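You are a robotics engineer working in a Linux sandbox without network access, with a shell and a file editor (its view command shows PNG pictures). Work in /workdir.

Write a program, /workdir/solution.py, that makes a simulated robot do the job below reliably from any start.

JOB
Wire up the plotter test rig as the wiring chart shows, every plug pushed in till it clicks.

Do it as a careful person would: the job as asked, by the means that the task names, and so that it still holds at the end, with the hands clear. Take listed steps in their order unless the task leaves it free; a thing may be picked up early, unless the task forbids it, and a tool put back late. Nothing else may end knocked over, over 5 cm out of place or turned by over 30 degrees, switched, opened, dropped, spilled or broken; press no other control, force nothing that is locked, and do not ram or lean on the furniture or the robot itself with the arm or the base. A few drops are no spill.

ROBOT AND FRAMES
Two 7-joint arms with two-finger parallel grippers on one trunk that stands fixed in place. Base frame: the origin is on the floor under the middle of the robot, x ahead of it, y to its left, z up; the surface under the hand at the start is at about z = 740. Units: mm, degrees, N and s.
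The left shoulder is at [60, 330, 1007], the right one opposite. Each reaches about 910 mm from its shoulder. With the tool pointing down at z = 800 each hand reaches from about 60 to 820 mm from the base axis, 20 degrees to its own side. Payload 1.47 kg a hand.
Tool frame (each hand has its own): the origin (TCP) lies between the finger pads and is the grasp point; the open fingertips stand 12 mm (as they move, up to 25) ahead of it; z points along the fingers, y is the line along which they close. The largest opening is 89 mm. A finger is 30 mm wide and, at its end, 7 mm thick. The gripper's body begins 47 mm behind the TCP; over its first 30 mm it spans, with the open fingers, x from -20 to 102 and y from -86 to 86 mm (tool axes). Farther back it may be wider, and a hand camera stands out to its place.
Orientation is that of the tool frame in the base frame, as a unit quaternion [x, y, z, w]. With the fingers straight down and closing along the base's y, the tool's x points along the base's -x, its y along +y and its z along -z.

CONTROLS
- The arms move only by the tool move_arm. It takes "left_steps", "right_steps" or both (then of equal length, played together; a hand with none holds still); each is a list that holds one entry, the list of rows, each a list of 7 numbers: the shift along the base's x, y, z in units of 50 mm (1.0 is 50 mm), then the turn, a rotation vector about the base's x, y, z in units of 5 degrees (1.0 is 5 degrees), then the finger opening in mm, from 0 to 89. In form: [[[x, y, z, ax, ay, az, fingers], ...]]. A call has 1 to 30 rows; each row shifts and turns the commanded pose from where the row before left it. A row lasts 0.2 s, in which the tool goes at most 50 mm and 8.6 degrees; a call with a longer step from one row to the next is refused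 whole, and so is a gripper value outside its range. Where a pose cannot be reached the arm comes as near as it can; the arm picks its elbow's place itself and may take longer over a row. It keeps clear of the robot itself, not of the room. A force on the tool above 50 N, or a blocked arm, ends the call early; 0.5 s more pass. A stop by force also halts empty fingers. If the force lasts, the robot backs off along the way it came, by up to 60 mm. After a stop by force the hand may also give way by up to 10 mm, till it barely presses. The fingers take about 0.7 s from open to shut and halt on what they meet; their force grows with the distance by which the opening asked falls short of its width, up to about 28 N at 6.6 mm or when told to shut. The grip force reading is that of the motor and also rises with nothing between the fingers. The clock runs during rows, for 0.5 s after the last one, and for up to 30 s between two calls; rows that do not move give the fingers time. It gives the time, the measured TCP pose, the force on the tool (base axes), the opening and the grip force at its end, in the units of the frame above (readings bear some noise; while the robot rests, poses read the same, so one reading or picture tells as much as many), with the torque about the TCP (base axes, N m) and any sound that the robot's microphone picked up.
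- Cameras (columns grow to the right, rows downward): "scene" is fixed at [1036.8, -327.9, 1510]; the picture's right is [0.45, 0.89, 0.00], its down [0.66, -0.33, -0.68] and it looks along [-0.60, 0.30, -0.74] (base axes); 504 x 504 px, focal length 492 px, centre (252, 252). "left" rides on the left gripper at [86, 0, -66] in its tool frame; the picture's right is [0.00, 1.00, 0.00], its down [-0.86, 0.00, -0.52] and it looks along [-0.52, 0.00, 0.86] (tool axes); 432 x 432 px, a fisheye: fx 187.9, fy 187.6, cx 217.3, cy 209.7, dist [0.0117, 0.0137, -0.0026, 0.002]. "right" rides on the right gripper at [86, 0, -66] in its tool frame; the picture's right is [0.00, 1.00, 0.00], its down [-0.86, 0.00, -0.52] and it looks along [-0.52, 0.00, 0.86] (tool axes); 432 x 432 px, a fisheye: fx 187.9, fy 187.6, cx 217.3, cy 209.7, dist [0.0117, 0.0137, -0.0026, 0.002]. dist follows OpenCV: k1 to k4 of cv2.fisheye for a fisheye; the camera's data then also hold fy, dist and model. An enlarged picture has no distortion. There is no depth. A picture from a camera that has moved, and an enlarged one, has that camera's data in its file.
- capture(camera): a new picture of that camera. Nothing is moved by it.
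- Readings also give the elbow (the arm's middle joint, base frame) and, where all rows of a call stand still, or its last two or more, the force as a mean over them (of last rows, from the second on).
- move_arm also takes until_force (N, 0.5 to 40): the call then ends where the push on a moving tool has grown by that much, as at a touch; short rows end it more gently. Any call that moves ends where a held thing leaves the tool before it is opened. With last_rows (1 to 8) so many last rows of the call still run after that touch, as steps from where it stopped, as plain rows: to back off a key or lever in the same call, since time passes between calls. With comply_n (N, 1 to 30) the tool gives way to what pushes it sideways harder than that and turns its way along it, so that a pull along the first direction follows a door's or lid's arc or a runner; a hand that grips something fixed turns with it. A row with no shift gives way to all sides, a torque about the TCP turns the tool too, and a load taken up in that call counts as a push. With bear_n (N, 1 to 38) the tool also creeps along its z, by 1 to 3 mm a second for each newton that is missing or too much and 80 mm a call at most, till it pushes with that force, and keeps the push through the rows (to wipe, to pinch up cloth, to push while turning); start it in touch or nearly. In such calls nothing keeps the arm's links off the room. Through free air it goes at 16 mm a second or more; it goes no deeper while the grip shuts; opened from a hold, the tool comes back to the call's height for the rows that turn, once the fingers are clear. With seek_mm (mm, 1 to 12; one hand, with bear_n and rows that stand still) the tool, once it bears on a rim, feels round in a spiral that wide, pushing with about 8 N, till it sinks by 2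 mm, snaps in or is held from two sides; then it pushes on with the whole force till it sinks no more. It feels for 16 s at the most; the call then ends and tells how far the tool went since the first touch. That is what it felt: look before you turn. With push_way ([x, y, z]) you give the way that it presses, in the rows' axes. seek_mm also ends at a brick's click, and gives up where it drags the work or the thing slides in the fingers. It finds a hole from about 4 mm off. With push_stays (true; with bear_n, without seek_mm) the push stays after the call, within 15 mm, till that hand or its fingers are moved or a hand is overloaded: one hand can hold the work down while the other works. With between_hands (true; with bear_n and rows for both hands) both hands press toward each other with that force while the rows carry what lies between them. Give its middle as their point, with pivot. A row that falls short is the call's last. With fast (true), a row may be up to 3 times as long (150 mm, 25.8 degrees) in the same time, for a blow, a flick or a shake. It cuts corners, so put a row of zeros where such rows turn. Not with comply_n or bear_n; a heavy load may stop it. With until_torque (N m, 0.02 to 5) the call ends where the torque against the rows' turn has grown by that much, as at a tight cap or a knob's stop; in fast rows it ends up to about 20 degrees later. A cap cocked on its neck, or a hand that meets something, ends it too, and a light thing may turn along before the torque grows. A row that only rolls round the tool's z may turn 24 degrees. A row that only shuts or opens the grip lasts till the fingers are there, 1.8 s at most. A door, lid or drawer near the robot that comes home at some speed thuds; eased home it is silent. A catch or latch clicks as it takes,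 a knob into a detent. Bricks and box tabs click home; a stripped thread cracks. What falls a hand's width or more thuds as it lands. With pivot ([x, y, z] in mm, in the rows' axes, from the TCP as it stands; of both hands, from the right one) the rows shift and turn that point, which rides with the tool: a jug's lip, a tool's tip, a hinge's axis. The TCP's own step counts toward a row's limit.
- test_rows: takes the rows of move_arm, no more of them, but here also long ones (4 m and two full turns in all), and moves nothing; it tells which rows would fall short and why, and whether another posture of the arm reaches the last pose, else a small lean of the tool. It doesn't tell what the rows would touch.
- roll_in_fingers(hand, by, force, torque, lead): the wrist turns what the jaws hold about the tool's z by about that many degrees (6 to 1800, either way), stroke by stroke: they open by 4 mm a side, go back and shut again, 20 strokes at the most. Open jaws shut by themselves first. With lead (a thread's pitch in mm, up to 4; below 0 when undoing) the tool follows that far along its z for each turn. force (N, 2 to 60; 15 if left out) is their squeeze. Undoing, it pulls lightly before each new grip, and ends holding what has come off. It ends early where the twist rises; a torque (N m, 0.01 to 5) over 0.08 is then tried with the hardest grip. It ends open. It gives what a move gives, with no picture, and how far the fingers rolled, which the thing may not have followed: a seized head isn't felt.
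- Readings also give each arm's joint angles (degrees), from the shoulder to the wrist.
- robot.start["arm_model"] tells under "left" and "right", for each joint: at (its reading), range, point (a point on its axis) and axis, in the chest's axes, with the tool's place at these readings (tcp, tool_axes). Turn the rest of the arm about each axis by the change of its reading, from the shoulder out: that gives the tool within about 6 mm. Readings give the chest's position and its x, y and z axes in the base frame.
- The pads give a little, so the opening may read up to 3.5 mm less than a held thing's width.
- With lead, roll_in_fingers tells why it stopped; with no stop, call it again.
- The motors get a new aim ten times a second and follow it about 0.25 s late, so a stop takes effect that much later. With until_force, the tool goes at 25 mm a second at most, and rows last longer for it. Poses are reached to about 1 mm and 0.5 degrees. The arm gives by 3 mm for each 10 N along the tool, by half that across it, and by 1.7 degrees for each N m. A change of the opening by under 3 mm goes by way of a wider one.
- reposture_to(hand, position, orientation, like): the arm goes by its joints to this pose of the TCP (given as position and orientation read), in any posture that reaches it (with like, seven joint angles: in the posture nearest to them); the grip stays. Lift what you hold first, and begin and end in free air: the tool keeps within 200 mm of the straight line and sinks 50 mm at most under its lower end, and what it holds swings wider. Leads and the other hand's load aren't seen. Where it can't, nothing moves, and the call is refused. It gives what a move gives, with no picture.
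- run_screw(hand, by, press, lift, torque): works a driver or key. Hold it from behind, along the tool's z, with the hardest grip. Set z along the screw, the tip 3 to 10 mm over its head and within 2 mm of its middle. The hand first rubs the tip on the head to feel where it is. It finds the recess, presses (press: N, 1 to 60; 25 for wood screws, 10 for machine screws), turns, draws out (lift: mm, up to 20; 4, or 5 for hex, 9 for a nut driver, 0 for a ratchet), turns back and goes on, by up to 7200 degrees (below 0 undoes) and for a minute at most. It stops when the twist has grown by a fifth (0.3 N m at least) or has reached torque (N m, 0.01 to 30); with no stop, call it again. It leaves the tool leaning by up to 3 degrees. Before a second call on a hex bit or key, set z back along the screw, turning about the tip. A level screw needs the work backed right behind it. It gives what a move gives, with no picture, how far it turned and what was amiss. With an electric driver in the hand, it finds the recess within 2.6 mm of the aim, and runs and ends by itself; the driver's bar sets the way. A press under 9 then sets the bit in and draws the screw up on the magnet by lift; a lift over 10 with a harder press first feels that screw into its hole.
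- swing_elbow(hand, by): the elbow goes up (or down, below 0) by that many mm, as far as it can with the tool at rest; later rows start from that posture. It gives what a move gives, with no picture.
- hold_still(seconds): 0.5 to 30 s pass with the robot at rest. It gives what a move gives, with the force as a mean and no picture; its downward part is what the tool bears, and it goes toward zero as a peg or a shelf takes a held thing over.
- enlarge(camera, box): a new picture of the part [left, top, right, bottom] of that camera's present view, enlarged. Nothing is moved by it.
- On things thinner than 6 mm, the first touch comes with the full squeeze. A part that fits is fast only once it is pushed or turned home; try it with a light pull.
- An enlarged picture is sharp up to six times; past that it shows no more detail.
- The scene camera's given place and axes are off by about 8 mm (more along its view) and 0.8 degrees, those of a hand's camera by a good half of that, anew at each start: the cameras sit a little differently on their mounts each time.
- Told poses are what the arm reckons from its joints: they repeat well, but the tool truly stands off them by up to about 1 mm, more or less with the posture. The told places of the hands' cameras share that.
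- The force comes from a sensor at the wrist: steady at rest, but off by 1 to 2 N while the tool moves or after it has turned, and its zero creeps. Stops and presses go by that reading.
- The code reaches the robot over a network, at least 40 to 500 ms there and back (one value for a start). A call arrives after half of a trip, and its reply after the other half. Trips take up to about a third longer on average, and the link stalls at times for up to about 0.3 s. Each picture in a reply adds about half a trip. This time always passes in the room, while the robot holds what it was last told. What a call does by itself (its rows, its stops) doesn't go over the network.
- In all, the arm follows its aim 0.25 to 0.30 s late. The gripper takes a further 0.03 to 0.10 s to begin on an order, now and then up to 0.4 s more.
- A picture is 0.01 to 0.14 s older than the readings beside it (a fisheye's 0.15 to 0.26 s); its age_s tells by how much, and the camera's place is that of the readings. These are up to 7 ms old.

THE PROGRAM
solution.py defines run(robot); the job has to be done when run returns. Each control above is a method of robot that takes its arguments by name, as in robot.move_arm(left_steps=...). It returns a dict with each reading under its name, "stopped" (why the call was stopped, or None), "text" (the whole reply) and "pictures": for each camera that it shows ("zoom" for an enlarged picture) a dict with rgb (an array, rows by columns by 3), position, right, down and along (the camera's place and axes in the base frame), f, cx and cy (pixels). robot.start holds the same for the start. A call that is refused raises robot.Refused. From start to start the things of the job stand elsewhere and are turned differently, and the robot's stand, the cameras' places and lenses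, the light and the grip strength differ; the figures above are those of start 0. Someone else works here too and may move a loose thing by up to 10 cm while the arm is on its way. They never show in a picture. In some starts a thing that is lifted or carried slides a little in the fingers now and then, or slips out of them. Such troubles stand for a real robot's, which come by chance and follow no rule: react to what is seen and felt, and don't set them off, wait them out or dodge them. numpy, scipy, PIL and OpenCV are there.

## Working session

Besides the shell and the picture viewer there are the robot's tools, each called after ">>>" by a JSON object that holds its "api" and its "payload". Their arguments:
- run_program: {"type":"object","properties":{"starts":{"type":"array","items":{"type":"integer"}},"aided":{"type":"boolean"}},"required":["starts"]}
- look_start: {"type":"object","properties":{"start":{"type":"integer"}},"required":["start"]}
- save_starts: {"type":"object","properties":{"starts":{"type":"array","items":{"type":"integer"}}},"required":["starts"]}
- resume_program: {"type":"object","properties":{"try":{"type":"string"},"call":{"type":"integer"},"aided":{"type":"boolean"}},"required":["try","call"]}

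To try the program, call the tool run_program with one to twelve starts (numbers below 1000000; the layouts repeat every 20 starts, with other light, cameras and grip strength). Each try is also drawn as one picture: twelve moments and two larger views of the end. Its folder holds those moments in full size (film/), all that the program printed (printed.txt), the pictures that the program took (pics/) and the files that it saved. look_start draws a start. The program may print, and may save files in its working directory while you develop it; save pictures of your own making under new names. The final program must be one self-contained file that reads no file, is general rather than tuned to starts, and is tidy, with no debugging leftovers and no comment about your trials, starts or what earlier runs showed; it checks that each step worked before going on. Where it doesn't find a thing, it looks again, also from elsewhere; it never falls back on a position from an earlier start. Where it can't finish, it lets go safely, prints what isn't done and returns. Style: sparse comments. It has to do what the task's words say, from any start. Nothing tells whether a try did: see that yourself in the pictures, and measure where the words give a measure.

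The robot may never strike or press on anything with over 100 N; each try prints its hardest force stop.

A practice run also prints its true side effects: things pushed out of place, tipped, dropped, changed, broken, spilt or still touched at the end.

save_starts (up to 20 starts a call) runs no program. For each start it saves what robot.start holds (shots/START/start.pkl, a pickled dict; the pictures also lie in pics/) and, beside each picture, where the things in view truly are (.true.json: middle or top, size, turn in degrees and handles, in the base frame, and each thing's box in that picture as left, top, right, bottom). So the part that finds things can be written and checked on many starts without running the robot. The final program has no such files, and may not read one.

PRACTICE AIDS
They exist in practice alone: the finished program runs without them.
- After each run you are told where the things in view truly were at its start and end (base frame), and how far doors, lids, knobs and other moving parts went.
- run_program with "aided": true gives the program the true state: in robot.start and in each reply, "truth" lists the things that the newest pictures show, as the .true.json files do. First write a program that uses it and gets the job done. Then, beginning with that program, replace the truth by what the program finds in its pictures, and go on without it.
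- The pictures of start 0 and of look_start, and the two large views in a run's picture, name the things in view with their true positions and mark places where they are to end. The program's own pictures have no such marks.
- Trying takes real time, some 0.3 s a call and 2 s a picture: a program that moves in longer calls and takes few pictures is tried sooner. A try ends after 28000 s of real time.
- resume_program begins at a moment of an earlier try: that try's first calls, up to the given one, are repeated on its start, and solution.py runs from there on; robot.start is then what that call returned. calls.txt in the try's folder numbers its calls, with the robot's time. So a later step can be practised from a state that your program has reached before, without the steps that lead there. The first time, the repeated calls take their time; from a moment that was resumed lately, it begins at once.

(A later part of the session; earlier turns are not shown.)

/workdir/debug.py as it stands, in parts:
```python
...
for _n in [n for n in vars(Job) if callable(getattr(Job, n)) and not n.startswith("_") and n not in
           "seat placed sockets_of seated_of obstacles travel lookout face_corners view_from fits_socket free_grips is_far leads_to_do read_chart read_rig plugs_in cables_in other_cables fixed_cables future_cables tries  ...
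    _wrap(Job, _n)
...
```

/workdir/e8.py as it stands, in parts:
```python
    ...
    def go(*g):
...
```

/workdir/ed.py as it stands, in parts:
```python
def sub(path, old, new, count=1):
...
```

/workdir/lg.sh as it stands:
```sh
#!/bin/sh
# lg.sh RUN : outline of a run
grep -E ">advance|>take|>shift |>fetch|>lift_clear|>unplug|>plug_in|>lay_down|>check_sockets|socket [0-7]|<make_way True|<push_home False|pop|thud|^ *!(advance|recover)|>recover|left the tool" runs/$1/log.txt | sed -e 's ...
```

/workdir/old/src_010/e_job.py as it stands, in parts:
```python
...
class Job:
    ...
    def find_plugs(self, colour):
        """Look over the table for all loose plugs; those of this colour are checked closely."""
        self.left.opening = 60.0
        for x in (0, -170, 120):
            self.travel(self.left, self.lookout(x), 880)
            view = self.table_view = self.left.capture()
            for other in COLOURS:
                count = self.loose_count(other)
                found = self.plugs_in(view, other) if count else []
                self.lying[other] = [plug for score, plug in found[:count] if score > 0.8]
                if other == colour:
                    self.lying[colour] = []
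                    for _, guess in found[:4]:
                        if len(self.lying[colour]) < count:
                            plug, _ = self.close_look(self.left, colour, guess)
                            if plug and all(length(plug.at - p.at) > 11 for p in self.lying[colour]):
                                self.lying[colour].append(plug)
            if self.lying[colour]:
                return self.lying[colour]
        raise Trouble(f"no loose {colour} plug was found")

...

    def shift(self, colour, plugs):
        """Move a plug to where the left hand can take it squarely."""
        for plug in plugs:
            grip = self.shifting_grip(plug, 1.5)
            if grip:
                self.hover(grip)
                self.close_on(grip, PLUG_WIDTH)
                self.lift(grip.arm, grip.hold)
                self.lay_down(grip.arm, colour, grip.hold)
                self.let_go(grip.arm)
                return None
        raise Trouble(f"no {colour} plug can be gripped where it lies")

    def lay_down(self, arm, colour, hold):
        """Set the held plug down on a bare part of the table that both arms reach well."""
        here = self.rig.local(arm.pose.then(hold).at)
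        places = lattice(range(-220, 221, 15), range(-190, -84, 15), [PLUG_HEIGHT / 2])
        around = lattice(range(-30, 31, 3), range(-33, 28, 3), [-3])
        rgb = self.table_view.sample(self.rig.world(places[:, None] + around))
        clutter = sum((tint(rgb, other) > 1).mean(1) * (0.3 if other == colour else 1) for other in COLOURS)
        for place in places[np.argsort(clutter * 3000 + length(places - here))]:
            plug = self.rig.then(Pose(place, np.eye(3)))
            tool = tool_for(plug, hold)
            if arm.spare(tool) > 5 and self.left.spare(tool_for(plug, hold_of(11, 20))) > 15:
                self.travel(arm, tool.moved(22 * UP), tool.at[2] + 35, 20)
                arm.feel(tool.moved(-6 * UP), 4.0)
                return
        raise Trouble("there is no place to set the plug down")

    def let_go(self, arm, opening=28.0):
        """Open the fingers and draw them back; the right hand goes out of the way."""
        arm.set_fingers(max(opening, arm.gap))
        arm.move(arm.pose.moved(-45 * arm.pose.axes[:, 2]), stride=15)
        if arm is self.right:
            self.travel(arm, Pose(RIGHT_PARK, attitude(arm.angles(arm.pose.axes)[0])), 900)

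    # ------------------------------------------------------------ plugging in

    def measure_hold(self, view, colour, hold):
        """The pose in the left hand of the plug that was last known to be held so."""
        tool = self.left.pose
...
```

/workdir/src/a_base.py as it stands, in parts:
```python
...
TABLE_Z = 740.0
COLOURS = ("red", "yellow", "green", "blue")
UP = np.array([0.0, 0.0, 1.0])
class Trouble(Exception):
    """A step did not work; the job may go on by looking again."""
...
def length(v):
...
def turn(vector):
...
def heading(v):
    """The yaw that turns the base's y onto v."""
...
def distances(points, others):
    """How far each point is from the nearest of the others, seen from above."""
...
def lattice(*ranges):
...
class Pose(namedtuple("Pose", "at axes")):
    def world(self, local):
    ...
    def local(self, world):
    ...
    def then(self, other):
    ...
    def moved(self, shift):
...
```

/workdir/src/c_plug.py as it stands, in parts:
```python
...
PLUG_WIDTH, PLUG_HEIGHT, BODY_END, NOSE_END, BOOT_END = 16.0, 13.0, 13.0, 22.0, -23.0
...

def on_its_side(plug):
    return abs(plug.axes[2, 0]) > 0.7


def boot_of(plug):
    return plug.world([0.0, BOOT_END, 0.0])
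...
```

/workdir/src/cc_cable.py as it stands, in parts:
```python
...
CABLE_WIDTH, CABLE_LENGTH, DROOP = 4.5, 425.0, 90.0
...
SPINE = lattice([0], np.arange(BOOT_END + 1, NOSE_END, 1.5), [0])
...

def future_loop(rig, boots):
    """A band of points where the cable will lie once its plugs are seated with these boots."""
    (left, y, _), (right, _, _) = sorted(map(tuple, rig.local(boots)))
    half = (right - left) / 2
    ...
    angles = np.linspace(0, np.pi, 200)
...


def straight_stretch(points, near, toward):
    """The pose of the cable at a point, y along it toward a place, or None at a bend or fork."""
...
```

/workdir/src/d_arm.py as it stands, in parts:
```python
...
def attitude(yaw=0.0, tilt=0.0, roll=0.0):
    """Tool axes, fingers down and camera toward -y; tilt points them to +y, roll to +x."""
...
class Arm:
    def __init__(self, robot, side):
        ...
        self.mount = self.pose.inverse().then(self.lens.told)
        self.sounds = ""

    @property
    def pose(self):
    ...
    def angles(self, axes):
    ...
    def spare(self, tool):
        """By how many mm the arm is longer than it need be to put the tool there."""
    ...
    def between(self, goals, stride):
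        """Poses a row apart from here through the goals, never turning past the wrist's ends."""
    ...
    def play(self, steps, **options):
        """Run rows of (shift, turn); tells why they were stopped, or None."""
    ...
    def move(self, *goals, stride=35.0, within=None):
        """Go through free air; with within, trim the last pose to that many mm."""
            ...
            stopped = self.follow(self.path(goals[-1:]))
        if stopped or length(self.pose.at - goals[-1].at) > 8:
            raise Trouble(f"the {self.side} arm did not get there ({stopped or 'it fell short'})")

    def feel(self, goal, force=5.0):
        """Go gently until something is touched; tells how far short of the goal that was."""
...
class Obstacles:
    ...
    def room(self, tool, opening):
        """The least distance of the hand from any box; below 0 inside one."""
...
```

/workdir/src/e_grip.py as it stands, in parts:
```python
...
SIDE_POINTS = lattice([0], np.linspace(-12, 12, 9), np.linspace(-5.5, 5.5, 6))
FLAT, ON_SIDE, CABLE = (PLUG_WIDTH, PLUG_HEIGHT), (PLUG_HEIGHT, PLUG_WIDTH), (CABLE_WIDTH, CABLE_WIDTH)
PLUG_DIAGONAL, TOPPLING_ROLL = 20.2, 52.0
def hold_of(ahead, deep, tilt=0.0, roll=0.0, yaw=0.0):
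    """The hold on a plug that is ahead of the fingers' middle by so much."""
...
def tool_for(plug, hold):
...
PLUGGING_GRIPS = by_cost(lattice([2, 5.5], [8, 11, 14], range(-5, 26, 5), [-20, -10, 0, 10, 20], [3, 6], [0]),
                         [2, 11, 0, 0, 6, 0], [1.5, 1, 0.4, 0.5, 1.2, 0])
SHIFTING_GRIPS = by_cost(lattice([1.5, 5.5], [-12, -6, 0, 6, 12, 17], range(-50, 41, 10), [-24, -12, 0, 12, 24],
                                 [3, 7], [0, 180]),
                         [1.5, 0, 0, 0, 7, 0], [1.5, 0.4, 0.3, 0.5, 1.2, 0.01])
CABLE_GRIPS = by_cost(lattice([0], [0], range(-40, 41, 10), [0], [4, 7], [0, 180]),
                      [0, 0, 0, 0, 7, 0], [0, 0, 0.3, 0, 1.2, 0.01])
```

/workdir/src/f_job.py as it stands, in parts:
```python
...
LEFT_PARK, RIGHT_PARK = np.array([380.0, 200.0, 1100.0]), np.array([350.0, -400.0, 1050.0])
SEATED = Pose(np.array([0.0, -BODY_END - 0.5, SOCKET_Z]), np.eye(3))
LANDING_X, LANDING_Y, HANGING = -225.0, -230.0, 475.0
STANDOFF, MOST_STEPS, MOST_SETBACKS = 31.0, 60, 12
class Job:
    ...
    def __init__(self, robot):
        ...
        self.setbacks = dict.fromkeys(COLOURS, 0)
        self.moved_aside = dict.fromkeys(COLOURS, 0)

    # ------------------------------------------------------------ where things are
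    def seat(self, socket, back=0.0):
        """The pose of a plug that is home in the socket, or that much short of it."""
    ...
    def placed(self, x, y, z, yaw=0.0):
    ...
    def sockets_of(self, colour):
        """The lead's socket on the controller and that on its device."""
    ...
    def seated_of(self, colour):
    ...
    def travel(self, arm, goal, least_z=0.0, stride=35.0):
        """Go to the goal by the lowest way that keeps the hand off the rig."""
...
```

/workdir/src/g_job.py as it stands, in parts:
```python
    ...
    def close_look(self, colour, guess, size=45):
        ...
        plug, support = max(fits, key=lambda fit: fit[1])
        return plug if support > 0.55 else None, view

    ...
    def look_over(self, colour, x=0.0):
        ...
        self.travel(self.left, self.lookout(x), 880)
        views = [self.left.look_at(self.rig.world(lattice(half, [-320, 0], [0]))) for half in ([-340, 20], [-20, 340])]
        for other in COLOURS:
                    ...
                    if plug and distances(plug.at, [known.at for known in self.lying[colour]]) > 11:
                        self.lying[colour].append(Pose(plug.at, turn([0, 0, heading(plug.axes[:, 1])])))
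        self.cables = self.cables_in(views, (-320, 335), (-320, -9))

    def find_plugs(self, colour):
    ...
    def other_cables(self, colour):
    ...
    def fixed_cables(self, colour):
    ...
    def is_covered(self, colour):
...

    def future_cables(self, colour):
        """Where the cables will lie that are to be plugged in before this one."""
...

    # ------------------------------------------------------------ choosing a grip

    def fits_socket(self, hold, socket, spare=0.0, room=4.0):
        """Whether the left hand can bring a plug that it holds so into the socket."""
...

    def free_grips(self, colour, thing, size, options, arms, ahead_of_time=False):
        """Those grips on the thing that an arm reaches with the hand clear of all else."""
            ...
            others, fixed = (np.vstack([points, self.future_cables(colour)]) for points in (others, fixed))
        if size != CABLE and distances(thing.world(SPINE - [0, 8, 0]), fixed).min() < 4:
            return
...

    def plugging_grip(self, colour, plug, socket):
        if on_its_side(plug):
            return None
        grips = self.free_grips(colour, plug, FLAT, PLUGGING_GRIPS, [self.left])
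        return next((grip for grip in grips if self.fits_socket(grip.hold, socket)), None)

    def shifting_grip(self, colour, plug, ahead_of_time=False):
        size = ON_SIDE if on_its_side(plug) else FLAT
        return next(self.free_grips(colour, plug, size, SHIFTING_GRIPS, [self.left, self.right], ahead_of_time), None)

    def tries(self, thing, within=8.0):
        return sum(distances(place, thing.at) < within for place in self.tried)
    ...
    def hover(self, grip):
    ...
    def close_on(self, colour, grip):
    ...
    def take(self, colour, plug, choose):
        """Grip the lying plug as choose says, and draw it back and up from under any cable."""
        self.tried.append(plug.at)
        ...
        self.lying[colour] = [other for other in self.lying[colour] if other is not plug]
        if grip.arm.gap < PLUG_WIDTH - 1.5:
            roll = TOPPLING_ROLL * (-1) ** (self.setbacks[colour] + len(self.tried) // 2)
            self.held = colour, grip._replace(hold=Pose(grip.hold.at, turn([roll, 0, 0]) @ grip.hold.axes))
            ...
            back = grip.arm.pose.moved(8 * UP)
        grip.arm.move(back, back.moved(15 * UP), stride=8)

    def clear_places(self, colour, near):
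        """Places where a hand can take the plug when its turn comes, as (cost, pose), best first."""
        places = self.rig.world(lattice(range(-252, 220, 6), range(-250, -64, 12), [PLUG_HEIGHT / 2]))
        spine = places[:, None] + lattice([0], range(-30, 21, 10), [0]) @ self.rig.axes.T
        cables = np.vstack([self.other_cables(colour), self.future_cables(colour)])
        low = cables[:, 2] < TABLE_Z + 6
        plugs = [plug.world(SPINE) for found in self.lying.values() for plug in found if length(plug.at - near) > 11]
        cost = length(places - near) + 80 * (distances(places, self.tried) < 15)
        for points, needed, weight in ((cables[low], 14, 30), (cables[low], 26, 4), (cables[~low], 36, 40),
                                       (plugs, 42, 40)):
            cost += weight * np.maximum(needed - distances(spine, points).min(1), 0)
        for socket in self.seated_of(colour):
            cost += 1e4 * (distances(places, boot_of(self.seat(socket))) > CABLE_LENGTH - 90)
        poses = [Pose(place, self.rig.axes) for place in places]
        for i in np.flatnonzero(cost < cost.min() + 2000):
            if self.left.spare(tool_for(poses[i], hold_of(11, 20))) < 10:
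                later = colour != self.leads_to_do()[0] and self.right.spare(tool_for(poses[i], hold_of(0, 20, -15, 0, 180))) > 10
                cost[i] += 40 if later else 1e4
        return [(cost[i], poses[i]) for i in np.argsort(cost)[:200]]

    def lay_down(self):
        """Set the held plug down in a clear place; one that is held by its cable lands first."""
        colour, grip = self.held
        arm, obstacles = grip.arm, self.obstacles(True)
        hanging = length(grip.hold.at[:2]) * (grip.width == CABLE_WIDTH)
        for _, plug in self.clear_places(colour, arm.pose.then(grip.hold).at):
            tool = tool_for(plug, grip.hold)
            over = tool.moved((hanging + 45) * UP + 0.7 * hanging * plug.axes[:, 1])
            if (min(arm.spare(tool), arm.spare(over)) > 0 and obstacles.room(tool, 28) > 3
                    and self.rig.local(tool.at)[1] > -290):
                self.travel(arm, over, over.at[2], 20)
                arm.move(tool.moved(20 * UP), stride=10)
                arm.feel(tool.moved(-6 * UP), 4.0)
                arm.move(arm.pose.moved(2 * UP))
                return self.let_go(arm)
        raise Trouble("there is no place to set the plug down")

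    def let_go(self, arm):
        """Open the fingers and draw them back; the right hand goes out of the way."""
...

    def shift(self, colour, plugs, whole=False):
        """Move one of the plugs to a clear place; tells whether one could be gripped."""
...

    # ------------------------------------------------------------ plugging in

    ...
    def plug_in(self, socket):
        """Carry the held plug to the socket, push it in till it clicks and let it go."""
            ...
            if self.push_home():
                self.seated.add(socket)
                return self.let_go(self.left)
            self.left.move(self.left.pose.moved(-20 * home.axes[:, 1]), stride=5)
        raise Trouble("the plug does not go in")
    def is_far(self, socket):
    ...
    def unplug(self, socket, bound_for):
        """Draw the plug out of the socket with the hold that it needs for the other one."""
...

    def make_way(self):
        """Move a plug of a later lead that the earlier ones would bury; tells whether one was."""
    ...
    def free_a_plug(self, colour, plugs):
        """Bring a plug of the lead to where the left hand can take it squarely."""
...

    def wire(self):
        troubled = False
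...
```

View /workdir/v/a18.png

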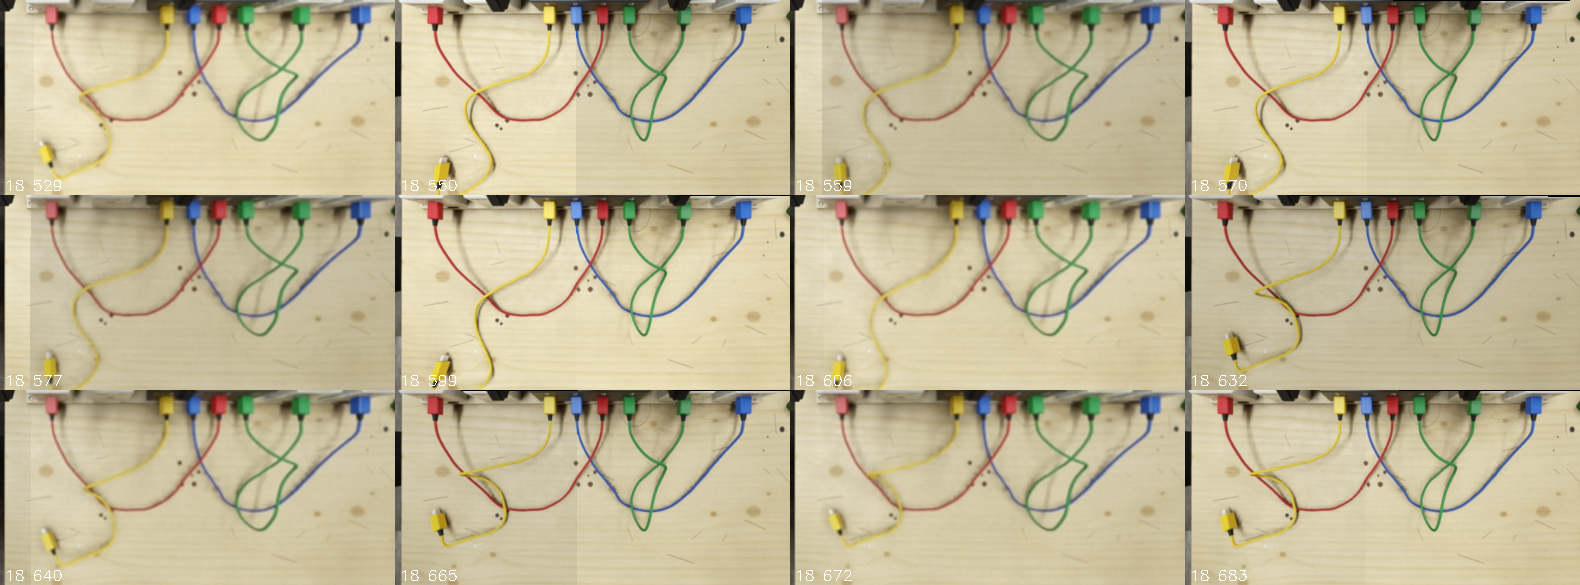

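View /workdir/runs/012_start18/film.png

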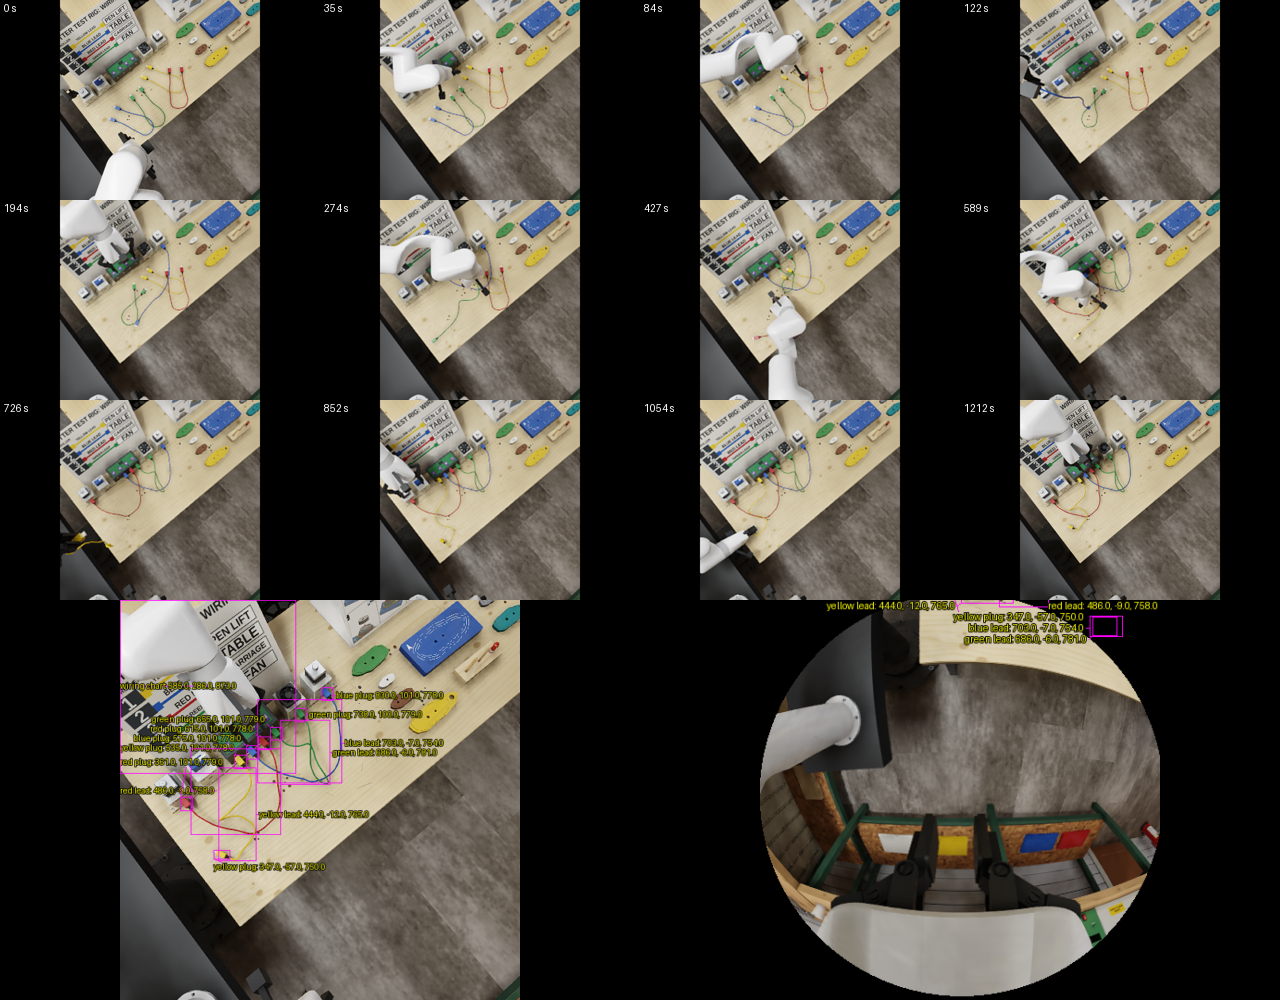

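```bash
cd /workdir && cp -r src old/src_012 && python3 - <<'E'
from ed import *
# cables
between('cc_cable.py','def future_loop(','\0' if 0 else None,'''def straight_stretch(points, near):
    """The pose of the cable at a point, with the rest of it to the left, or None at a bend or fork."""
    around = points[length(points - near) < 11, :2]
    if len(around) < 15:
        return None
    spread, ways = np.linalg.eigh(np.cov(around.T))
    if spread[0] > 3.5 or spread[1] < 25:
        return None
    middle = np.array([*around.mean(0), TABLE_Z + CABLE_WIDTH / 2])
    return min((Pose(middle, turn([0, 0, heading(way)])) for way in (ways[:, 1], -ways[:, 1])),
               key=lambda spot: sweep(spot, points))


def sweep(pose, points):
    """How far to the right of the pose the cable lies on the whole."""
    return pose.local(points)[:, 0].mean() if len(points) else 0.0
''')
sub('c_plug.py','''def on_its_side(plug):
    return abs(plug.axes[2, 0]) > 0.7


''','')
sub('e_grip.py','FLAT, ON_SIDE, CABLE = (PLUG_WIDTH, PLUG_HEIGHT), (PLUG_HEIGHT, PLUG_WIDTH), (CABLE_WIDTH, CABLE_WIDTH)','PLUG, CABLE = (PLUG_WIDTH, PLUG_HEIGHT), (CABLE_WIDTH, CABLE_WIDTH)')
sub('e_grip.py','range(-50, 41, 10), [-24','range(-40, 41, 10), [-24')
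sub('d_arm.py','''    def feel(self, goal''','''    def unwind(self):
        """Go back by the joints to the posture of the start."""
        start = {name: list(map(float, self.robot.start[f"{self.side}_{name}"]))
                 for name in ("position", "orientation", "joint angles")}
        self.reading = self.robot.reposture_to(hand=self.side, position=start["position"],
                                               orientation=start["orientation"], like=start["joint angles"])

    def feel(self, goal''')
sub('d_arm.py','length(self.pose.at - goals[-1].at) > 8:','length(self.pose.at - poses[-1].at) > 8:')
sub('f_job.py','''        self.moved_aside = dict.fromkeys(COLOURS, 0)
''','')
sub('f_job.py','LANDING_X, LANDING_Y, HANGING = -225.0, -230.0, 475.0','LANDING_X, LANDING_Y, HANGING = -260.0, -230.0, 475.0')
g='g_job.py'
sub(g,'''        return plug if support > 0.55 else None, view''','''        return Pose(plug.at, turn([0, 0, heading(plug.axes[:, 1])])) if support > 0.55 else None, view''')
sub(g,'self.lying[colour].append(Pose(plug.at, turn([0, 0, heading(plug.axes[:, 1])])))','self.lying[colour].append(plug)')
sub(g,'lattice(half, [-320, 0], [0])','lattice(half, [-380, 0], [0])')
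sub(g,'(-320, 335), (-320, -9))','(-320, 335), (-390, -9))')
between(g,'    def future_cables(','    # ------------------------------------------------------------ choosing a grip','''    def right_plugs(self, colour):
        """A lead keeps the bend in which it lies, and coils if its plugs are seated crosswise."""
        plugs = sorted(self.lying[colour], key=lambda plug: sweep(plug, self.cables[colour]))
        return [plug for plug in plugs[:1] if sweep(plug, self.cables[colour]) < -8]

''')
between(g,'    def free_grips(','        if size != CABLE and','''    def free_grips(self, colour, thing, size, options, arms):
        """Those grips on the thing that an arm reaches with the hand clear of all else."""
        obstacles = self.obstacles(True, None if size == CABLE else thing)
        others, fixed = self.other_cables(colour), self.fixed_cables(colour)
''')
between(g,'    def plugging_grip(','    def tries(','''    def plugging_grip(self, colour, plug, socket):
        grips = self.free_grips(colour, plug, PLUG, PLUGGING_GRIPS, [self.left])
        return next((grip for grip in grips if self.fits_socket(grip.hold, socket)), None)

    def shifting_grip(self, colour, plug):
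        return next(self.free_grips(colour, plug, PLUG, SHIFTING_GRIPS, [self.left, self.right]), None)

''')
sub(g,'''        if grip.arm.gap < PLUG_WIDTH - 1.5:
''','''        square = grip.arm.gap > PLUG_WIDTH - 1.5
        if not square:
''')
sub(g,'''        grip.arm.move(back, back.moved(15 * UP), stride=8)
''','''        grip.arm.move(back, back.moved(15 * UP), stride=8)
        return square
''')
sub(g,'''        """Grip the lying plug as choose says, and draw it back and up from under any cable."""''','''        """Grip the lying plug as choose says and lift it; False if it was lying on its side."""''')
between(g,'    def clear_places(','    def let_go(','''    def clear_places(self, colour, near):
        """Poses in which the left hand could take a plug of that colour squarely, best first."""
        places = self.rig.world(lattice(range(-252, 220, 6), range(-250, -64, 12), [PLUG_HEIGHT / 2]))
        spine = places[:, None] + lattice([0], range(-30, 21, 10), [0]) @ self.rig.axes.T
        cables = self.other_cables(colour)
        low = cables[:, 2] < TABLE_Z + 6
        plugs = [plug.world(SPINE) for found in self.lying.values() for plug in found]
        cost = length(places - near) + 80 * (distances(places, self.tried) < 15)
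        for points, needed, weight in ((cables[low], 14, 30), (cables[low], 26, 4), (cables[~low], 36, 40),
                                       (plugs, 42, 40)):
            cost += weight * np.maximum(needed - distances(spine, points).min(1), 0)
        for socket in self.seated_of(colour):
            cost += 1e4 * (distances(places, boot_of(self.seat(socket))) > CABLE_LENGTH - 90)
        poses = (Pose(place, self.rig.axes) for place in places[np.argsort(cost)])
        return (pose for pose in poses if self.left.spare(tool_for(pose, hold_of(11, 20))) > 10)

    def set_down(self, tool):
        """Lower the hand toward that pose until it touches, and let go."""
        arm = self.held[1].arm
        arm.move(tool.moved(20 * UP), stride=10)
        arm.feel(tool.moved(-6 * UP), 4.0)
        arm.move(arm.pose.moved(2 * UP))
        self.let_go(arm)

    def lay_down(self):
        """Set what is held down in a clear place."""
        colour, grip = self.held
        arm, obstacles = grip.arm, self.obstacles(True)
        for place in self.clear_places(colour, arm.pose.then(grip.hold).at):
            tool = tool_for(place, grip.hold)
            if arm.spare(tool) > 5 and obstacles.room(tool, 28) > 3:
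                self.travel(arm, tool.moved(45 * UP), tool.at[2] + 45, 20)
                return self.set_down(tool)
        raise Trouble("there is no place to set the plug down")

''')
between(g,'    def shift(','    # ------------------------------------------------------------ plugging in','''    def shift(self, colour, plugs):
        """Move one of the plugs to a clear place; tells whether one could be gripped."""
        for plug in plugs:
            if self.tries(plug) < 2 and self.shifting_grip(colour, plug):
                self.take(colour, plug, lambda seen: self.shifting_grip(colour, seen))
                self.lay_down()
                return True
        return False

    def upright(self, x, y, z, yaw):
        """The pose, fingers straight down, that has the held thing about there and so headed."""
        grip = self.held[1]
        tool = tool_for(self.placed(x, y, z, yaw), grip.hold)
        return Pose(tool.at, attitude(grip.arm.angles(tool.axes)[0]))

    def hoist(self, hanging, landing_x, yaw):
        """Lift the whole lead from among the others, and lower it at the left till it nearly touches."""
        colour, grip = self.held
        arm, thing = grip.arm, grip.arm.pose.then(grip.hold)
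        (x, y, z), now = self.rig.local(thing.at), heading(thing.axes[:, 1])
        top, landing_y = hanging + 60, LANDING_Y + 30 * (self.setbacks[colour] % 3)
        columns = np.linspace([x, min(y, -120)], [landing_x, landing_y], 11)
        column = next((xy for xy in columns if arm.spare(self.upright(*xy, top, now)) > -130), columns[-1])
        self.lying[colour] = []
        arm.move(arm.pose.moved(40 * UP - max(y + 60, 0) * self.rig.axes[:, 1]),
                 self.upright(*column, 0.6 * top, now), self.upright(*column, top, now),
                 self.upright(landing_x, landing_y, top, yaw), stride=18)
        arm.play(np.zeros((10, 6)))
        arm.move(self.upright(landing_x, landing_y, hanging + 10, yaw), stride=18)
        if not arm.holds:
            raise Trouble(f"the {colour} lead slipped out of the fingers")
        return landing_y

    def lift_clear(self, socket):
        """Lay the lead out afresh behind the held plug, on the way to the socket."""
        start, end = LANDING_X + 35, max(self.xs[socket], -60)
        y, x = self.hoist(HANGING, start, -90), max(end - 50, -40)
        self.left.move(self.upright(x, y, HANGING + start - x, -90), self.upright(end, -140, 130, 0), stride=18)

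    def fetch(self, colour):
        """Take a loose lead by its middle and lay it at the left; tells whether it could be gripped."""
        points = self.cables[colour]
        if not len(points):
            return False
        ends = [plug.at for plug in self.lying[colour]] or [points[points[:, 1].argmax()]]
        spots = points[(points[:, 2] < TABLE_Z + 6) & (distances(points, ends) > 42)]
        for near in spots[np.argsort(np.abs(distances(spots, ends) - CABLE_LENGTH / 2))][::8]:
            spot = straight_stretch(points, near)
            if spot is None or self.tries(spot, 15):
                continue
            for grip in self.free_grips(colour, spot, CABLE, CABLE_GRIPS, [self.left, self.right]):
                self.tried.append(spot.at)
                self.hover(grip)
                self.close_on(colour, grip)
                hanging = HANGING - min(1.1 * distances(spot.at, ends), HANGING / 2)
                x = LANDING_X + min(0.85 * hanging, 230)
                y = self.hoist(hanging, LANDING_X, 0)
                grip.arm.move(self.upright(x, y, 35, 0), stride=15)
                self.set_down(self.upright(x, y, 4, 0))
                return True
        return False

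''')
sub(g,'''                self.seated.add(socket)
''','''                self.seated.add(socket)
                self.tried.clear()
''')
between(g,'    def make_way(','    def wire(','''    def free_a_plug(self, colour):
        """Bring a plug of the lead to where the left hand can take it squarely."""
        plugs, seated = self.lying[colour], self.seated_of(colour)
        turn_of = self.setbacks[colour] % 3
        if not seated:
            if not (self.fetch(colour) or self.shift(colour, plugs)):
                self.tried.clear()
                raise Trouble(f"the {colour} lead cannot be gripped where it lies")
        elif self.tries_at(plugs) > 1 or self.is_covered(colour) or not self.shift(colour, plugs):
            self.unplug(seated[0], seated[0])
            if turn_of == 2 or self.xs[seated[0]] < max(self.xs[self.sockets_of(colour)]):
                self.lay_down()
            else:
                self.lift_clear(seated[0])
                self.plug_in(seated[0])
        self.setbacks[colour] += 1

    def advance(self, colour):
        """Plug in one end of the lead, the right one first, or do what has to come before that.

        A far socket is reached only with a slanted grip, which the table leaves no room for:
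        the lead's socket on the controller holds the plug while the hand takes that grip.
        """
        own, device = self.sockets_of(colour)
        by_way_of = device not in self.seated and self.is_far(device)
        socket = own if by_way_of else max({own, device} - self.seated, key=lambda s: self.xs[s])
        if by_way_of and own - 1 in self.seated:
            self.unplug(own - 1, own - 1)
            return self.lay_down()
        if socket not in self.seated:
            plugs, fresh = self.find_plugs(colour), not self.seated_of(colour)
            ready = [plug for plug in plugs if self.plugging_grip(colour, plug, socket)]
            first = [plug for plug in (self.right_plugs(colour) if fresh else plugs)
                     if not self.tries(plug) and any(plug is other for other in ready)]
            if not first:
                return self.free_a_plug(colour)
            tangled = fresh and (self.is_covered(colour) or len(ready) < 2)
            if not self.take(colour, first[0], lambda seen: self.plugging_grip(colour, seen, socket)):
                raise Trouble(f"the {colour} plug was lying on its side")
            if tangled:
                self.lift_clear(socket)
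            self.plug_in(socket)
        if by_way_of:
            self.unplug(own, device)
            self.plug_in(device)

    def recover(self):
        """Set down what is held and bring both hands into free air."""
        if self.held and self.held[1].arm.holds:
            try:
                self.lay_down()
            except Trouble as trouble:
                print(f"Letting go where it is: {trouble}.")
        self.held = None
        for arm in (self.left, self.right):
            try:
                if arm.pose.at[2] < 860 or arm.opening == 0 or (
                        arm is self.right and length(arm.pose.at - RIGHT_PARK) > 20):
                    self.let_go(arm)
            except Trouble:
                arm.stuck = True
            if arm.stuck:
                arm.unwind()
                self.let_go(arm)

''')
sub(g,'''        elif self.tries_at(plugs) > 1 or self.is_covered(colour) or not self.shift(colour, plugs):''','''        elif len(self.tried) > 2 or self.is_covered(colour) or not self.shift(colour, plugs):''')
sub('d_arm.py','''        self.sounds = ""
''','''        self.sounds = ""
        self.stuck = False
''')
sub('d_arm.py','''        if stopped or length(self.pose.at - poses[-1].at) > 8:
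''','''        self.stuck = not stopped and length(self.pose.at - poses[-1].at) > 8
        if stopped or self.stuck:
''')
sub('d_arm.py','''like=start["joint angles"])
''','''like=start["joint angles"])
        self.stuck = False
''')
E
sed -i 's/ hold_for".split/ hold_for upright".split/' debug.py; sed -i 's/>lift_clear|/>lift_clear|>fetch|/' lg.sh; ./build.sh; grep -n "ON_SIDE\|FLAT\|on_its_side\|future" src/*.py
```

```text
1502 solution.py
```

>>> {"api": "run_program", "payload": {"starts": [5,9,18]}}

```text
start 5: the program ran to its end; ended at 457 s after 355 calls; force stops 0; side effects: none; picture: runs/016_start5/film.png
truly, at the start (base frame, mm): yellow lead middle [690.0, -86.0, 743.0]; yellow plug middle [665.0, 41.0, 746.0], turned -4.0 degrees; yellow plug middle [730.0, 37.0, 746.0], turned -4.0 degrees; blue lead middle [291.0, -48.0, 742.0]; blue plug middle [314.0, 80.0, 746.0], turned -25.0 degrees; blue plug middle [374.0, 52.0, 746.0], turned -25.0 degrees; red lead middle [832.0, -87.0, 743.0]; red plug middle [812.0, 41.0, 746.0], turned -6.0 degrees; red plug middle [877.0, 35.0, 746.0], turned -6.0 degrees; green lead middle [465.0, -109.0, 743.0]; green plug middle [485.0, 19.0, 746.0], turned -24.0 degrees; green plug middle [546.0, -7.0, 746.0], turned -24.0 degrees; wiring chart middle [636.0, 289.0, 873.0], turned 1.0 degrees
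truly, at the end (base frame, mm): yellow lead middle [497.0, -22.0, 760.0]; yellow plug middle [450.0, 101.0, 779.0], turned 0.0 degrees; yellow plug middle [535.0, 101.0, 778.0], turned 0.0 degrees; blue lead middle [700.0, -9.0, 757.0]; blue plug middle [575.0, 101.0, 778.0], turned 1.0 degrees; blue plug middle [829.0, 101.0, 778.0], turned -2.0 degrees; red lead middle [489.0, -9.0, 758.0]; red plug middle [360.0, 101.0, 779.0], turned 0.0 degrees; red plug middle [615.0, 101.0, 778.0], turned -1.0 degrees; green lead middle [695.0, -22.0, 759.0]; green plug middle [655.0, 101.0, 778.0], turned 0.0 degrees; green plug middle [739.0, 101.0, 778.0], turned -2.0 degrees; wiring chart middle [636.0, 289.0, 873.0], turned 1.0 degrees
seated [0, 1, 2, 3, 4, 5, 6, 7] t 457

start 9: the program ran to its end; ended at 786 s after 521 calls; force stops 0; side effects: none; picture: runs/016_start9/film.png
truly, at the start (base frame, mm): yellow lead middle [752.0, 11.0, 744.0]; yellow plug middle [654.0, 95.0, 746.0], turned 35.0 degrees; yellow plug middle [708.0, 133.0, 746.0], turned 35.0 degrees; blue lead middle [407.0, -89.0, 742.0]; blue plug middle [376.0, 37.0, 746.0], turned -1.0 degrees; blue plug middle [442.0, 36.0, 746.0], turned -1.0 degrees; red lead middle [773.0, -35.0, 744.0]; red plug middle [799.0, 93.0, 747.0], turned -26.0 degrees; red plug middle [858.0, 62.0, 746.0], turned -27.0 degrees; green lead middle [532.0, -19.0, 743.0]; green plug middle [539.0, 110.0, 746.0], turned -18.0 degrees; green plug middle [602.0, 90.0, 746.0], turned -18.0 degrees; wiring chart middle [593.0, 393.0, 873.0], turned 1.0 degrees
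truly, at the end (base frame, mm): yellow lead middle [498.0, 78.0, 758.0]; yellow plug middle [450.0, 201.0, 778.0], turned 0.0 degrees; yellow plug middle [535.0, 201.0, 778.0], turned 0.0 degrees; blue lead middle [700.0, 93.0, 758.0]; blue plug middle [829.0, 201.0, 778.0], turned 178.0 degrees; blue plug middle [575.0, 201.0, 778.0], turned -179.0 degrees; red lead middle [487.0, 91.0, 758.0]; red plug middle [360.0, 201.0, 778.0], turned 1.0 degrees; red plug middle [615.0, 201.0, 778.0], turned -1.0 degrees; green lead middle [696.0, 78.0, 759.0]; green plug middle [655.0, 201.0, 778.0], turned 0.0 degrees; green plug middle [740.0, 201.0, 778.0], turned -1.0 degrees; wiring chart middle [593.0, 393.0, 873.0], turned 1.0 degrees
Trying again: the blue plug is not seen between the fingers.
Trying again: the blue plug cannot be gripped where it lies.
Trying again: the right arm did not get there (it fell short).
Letting go where it is: the right arm did not get there (it fell short).
Trying again: the left arm did not get there (stopped in row 8 (left hand): the held thing left the tool; the commanded pose is now the measured one).
Trying again: the green plug is not seen between the fingers.
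seated [0, 1, 2, 3, 4, 5, 6, 7] t 786

start 18: the program ran to its end; ended at 662 s after 398 calls; force stops 0; side effects: none; picture: runs/016_start18/film.png
truly, at the start (base frame, mm): yellow lead middle [733.0, -60.0, 743.0]; yellow plug middle [648.0, 38.0, 746.0], turned 25.0 degrees; yellow plug middle [707.0, 66.0, 746.0], turned 26.0 degrees; blue lead middle [466.0, -127.0, 744.0]; blue plug middle [377.0, -33.0, 746.0], turned 30.0 degrees; blue plug middle [435.0, -1.0, 746.0], turned 28.0 degrees; red lead middle [734.0, -139.0, 745.0]; red plug middle [777.0, -16.0, 747.0], turned -36.0 degrees; red plug middle [832.0, -55.0, 747.0], turned -34.0 degrees; green lead middle [560.0, -131.0, 743.0]; green plug middle [528.0, -8.0, 746.0], turned 0.0 degrees; green plug middle [594.0, -3.0, 746.0], turned -1.0 degrees; wiring chart middle [585.0, 286.0, 873.0], turned 0.0 degrees
truly, at the end (base frame, mm): yellow lead middle [498.0, -22.0, 759.0]; yellow plug middle [450.0, 101.0, 778.0], turned 0.0 degrees; yellow plug middle [535.0, 101.0, 778.0], turned 0.0 degrees; blue lead middle [697.0, -9.0, 757.0]; blue plug middle [575.0, 101.0, 778.0], turned 1.0 degrees; blue plug middle [829.0, 101.0, 778.0], turned -4.0 degrees; red lead middle [488.0, -9.0, 759.0]; red plug middle [360.0, 101.0, 779.0], turned 0.0 degrees; red plug middle [615.0, 101.0, 778.0], turned -1.0 degrees; green lead middle [707.0, -21.0, 760.0]; green plug middle [655.0, 101.0, 778.0], turned 0.0 degrees; green plug middle [740.0, 101.0, 778.0], turned -2.0 degrees; wiring chart middle [585.0, 286.0, 873.0], turned 0.0 degrees
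seated [0, 1, 2, 3, 4, 5, 6, 7] t 661
```

```bash
cd /workdir && cat > ol.sh <<'E'
#!/bin/sh
# ol.sh RUN... : one line for each step
for r in "$@"; do echo "== $r"; ./lg.sh $r 100 | grep -v "socket [0-7]" | sed -e 's/, P(\[\([-0-9. ]*\)\] \[[-0-9.]* *[-0-9.]* *[-0-9.]* /(\1|/; s/>shift \[\([a-z]*\),.*/>shift/; s/>take \[[a-z]*/>take/; s/#\([0-9]*\) t[0-9]* . n8 .*pop/pop#\1/; s/>fetch.*/>fetch/; s/ \[\]//' | tr '\n' ';' | sed 's/; >advance/\n>adv/g; s/; >/ /g' | cut -c1-420; echo; done
E
chmod +x ol.sh; ./ol.sh 016_start5 016_start9 016_start18; A=1 N=28 python3 ov.py 016_start9 && cp v/a.png v/a9.png;  A=1 N=28 python3 ov.py 016_start5 016_start18
```

```text
== 016_start5
 >advance [blue] take(372.2 52.2 746.6|-22.9]) plug_in [1] unplug [1, 7]; pop#66  plug_in [7]
>adv [blue] take(472.1 10. 746.7|75.6]) plug_in [1]
>adv [green] take(548.4 -7.5 747.9|-23.1]) plug_in [3] unplug [3, 6]; pop#131  plug_in [6]
>adv [green] take(516.2 32.1 747.4|39.6]) plug_in [3]
>adv [red] fetch
>adv [red] fetch
>adv [red] take(336.8 -57.8 745.9|94.2]) plug_in [2]
>adv [red] take( 340.4 -127.8 745. |91.7]) plug_in [4]
>adv [yellow] fetch
>adv [yellow] take(339.3 -75. 746. |94.1]) plug_in [0]
>adv [yellow] take( 335.3 -158.7 746.5|90.]) plug_in [5] check_sockets;

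== 016_start9
 >advance [blue] take(442.2 37.8 746.7|-0.9]) plug_in [1] unplug [1, 7]; pop#68  plug_in [7]; !advance the blue plug is not seen between the fingers recover lay_down
>adv [blue] take(689.2 13.3 746.4|-4.4]); !advance the blue plug cannot be gripped where it lies recover
>adv [blue] fetch; !advance the right arm did not get there (it fell short) recover lay_down
>adv [blue] fetch
>adv [blue] take(547.6 44.6 746.9|50.7]) plug_in [1] unplug [1, 7]; pop#172  plug_in [7]
>adv [blue] take(462.9 11.1 745.4|99.3]) plug_in [1]; #198 t289 l n17 [500.1, 53.1, 831.2] F [0.6, -0.4, -0.8] g 0.0 the held thing left the tool ; !plug_in the left arm did not get there (the held thing left the tool); !advance the left arm did not get there (the held thing left the tool) recover
>adv [blue] take(475.5 57.4 746.3|84.4]) plug_in [1]
>adv [green] fetch
>adv [green] take(343.1 32. 746. |93.3]) plug_in [3] unplug [3, 6]; pop#279  plug_in [6]; !advance the green plug is not seen between the fingers recover lay_down
>adv [green] take(596.8 51.7 748. |2.3]) plug_in [3] unplug [3, 6]; pop#322  plug_in [6]
>adv [green] take(416.7 -24. 746.5|101.1]) plug_in [3]
>adv [red] fetch
>adv [red] take(342.6 9.8 745.4|94.6]) plug_in [2]
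>adv [red] take(334.6 -53.5 745.4|99.7]) plug_in [4]
>adv [yellow] fetch
>adv [yellow] take(358. 36. 746.1|90.1]) plug_in [0]
>adv [yellow] take(344. -45.1 746.3|84.6]) plug_in [5] check_sockets;

== 016_start18
 >advance [blue] take(433.8 -1.3 746.4|27.3]) plug_in [1] unplug [1, 7]; pop#68  plug_in [7]
>adv [blue] take(450. -38.4 745.9|89.3]) plug_in [1]
>adv [green] fetch
>adv [green] fetch
>adv [green] take(394. -26.2 746.3|91.3]) plug_in [3] unplug [3, 6]; pop#177  plug_in [6]
>adv [green] take(417.1 -41.9 746.1|97.3]) plug_in [3]
>adv [red] fetch
>adv [red] take(336.5 -82.9 745.4|94.8]) plug_in [2]
>adv [red] take( 338. -149.2 745.1|97.3]) plug_in [4]
>adv [yellow] fetch
>adv [yellow] take( 335.1 -116.3 746.2|97.1]) plug_in [0]
>adv [yellow] take( 335.8 -155.5 746.5|91.4]) plug_in [5] check_sockets;
```

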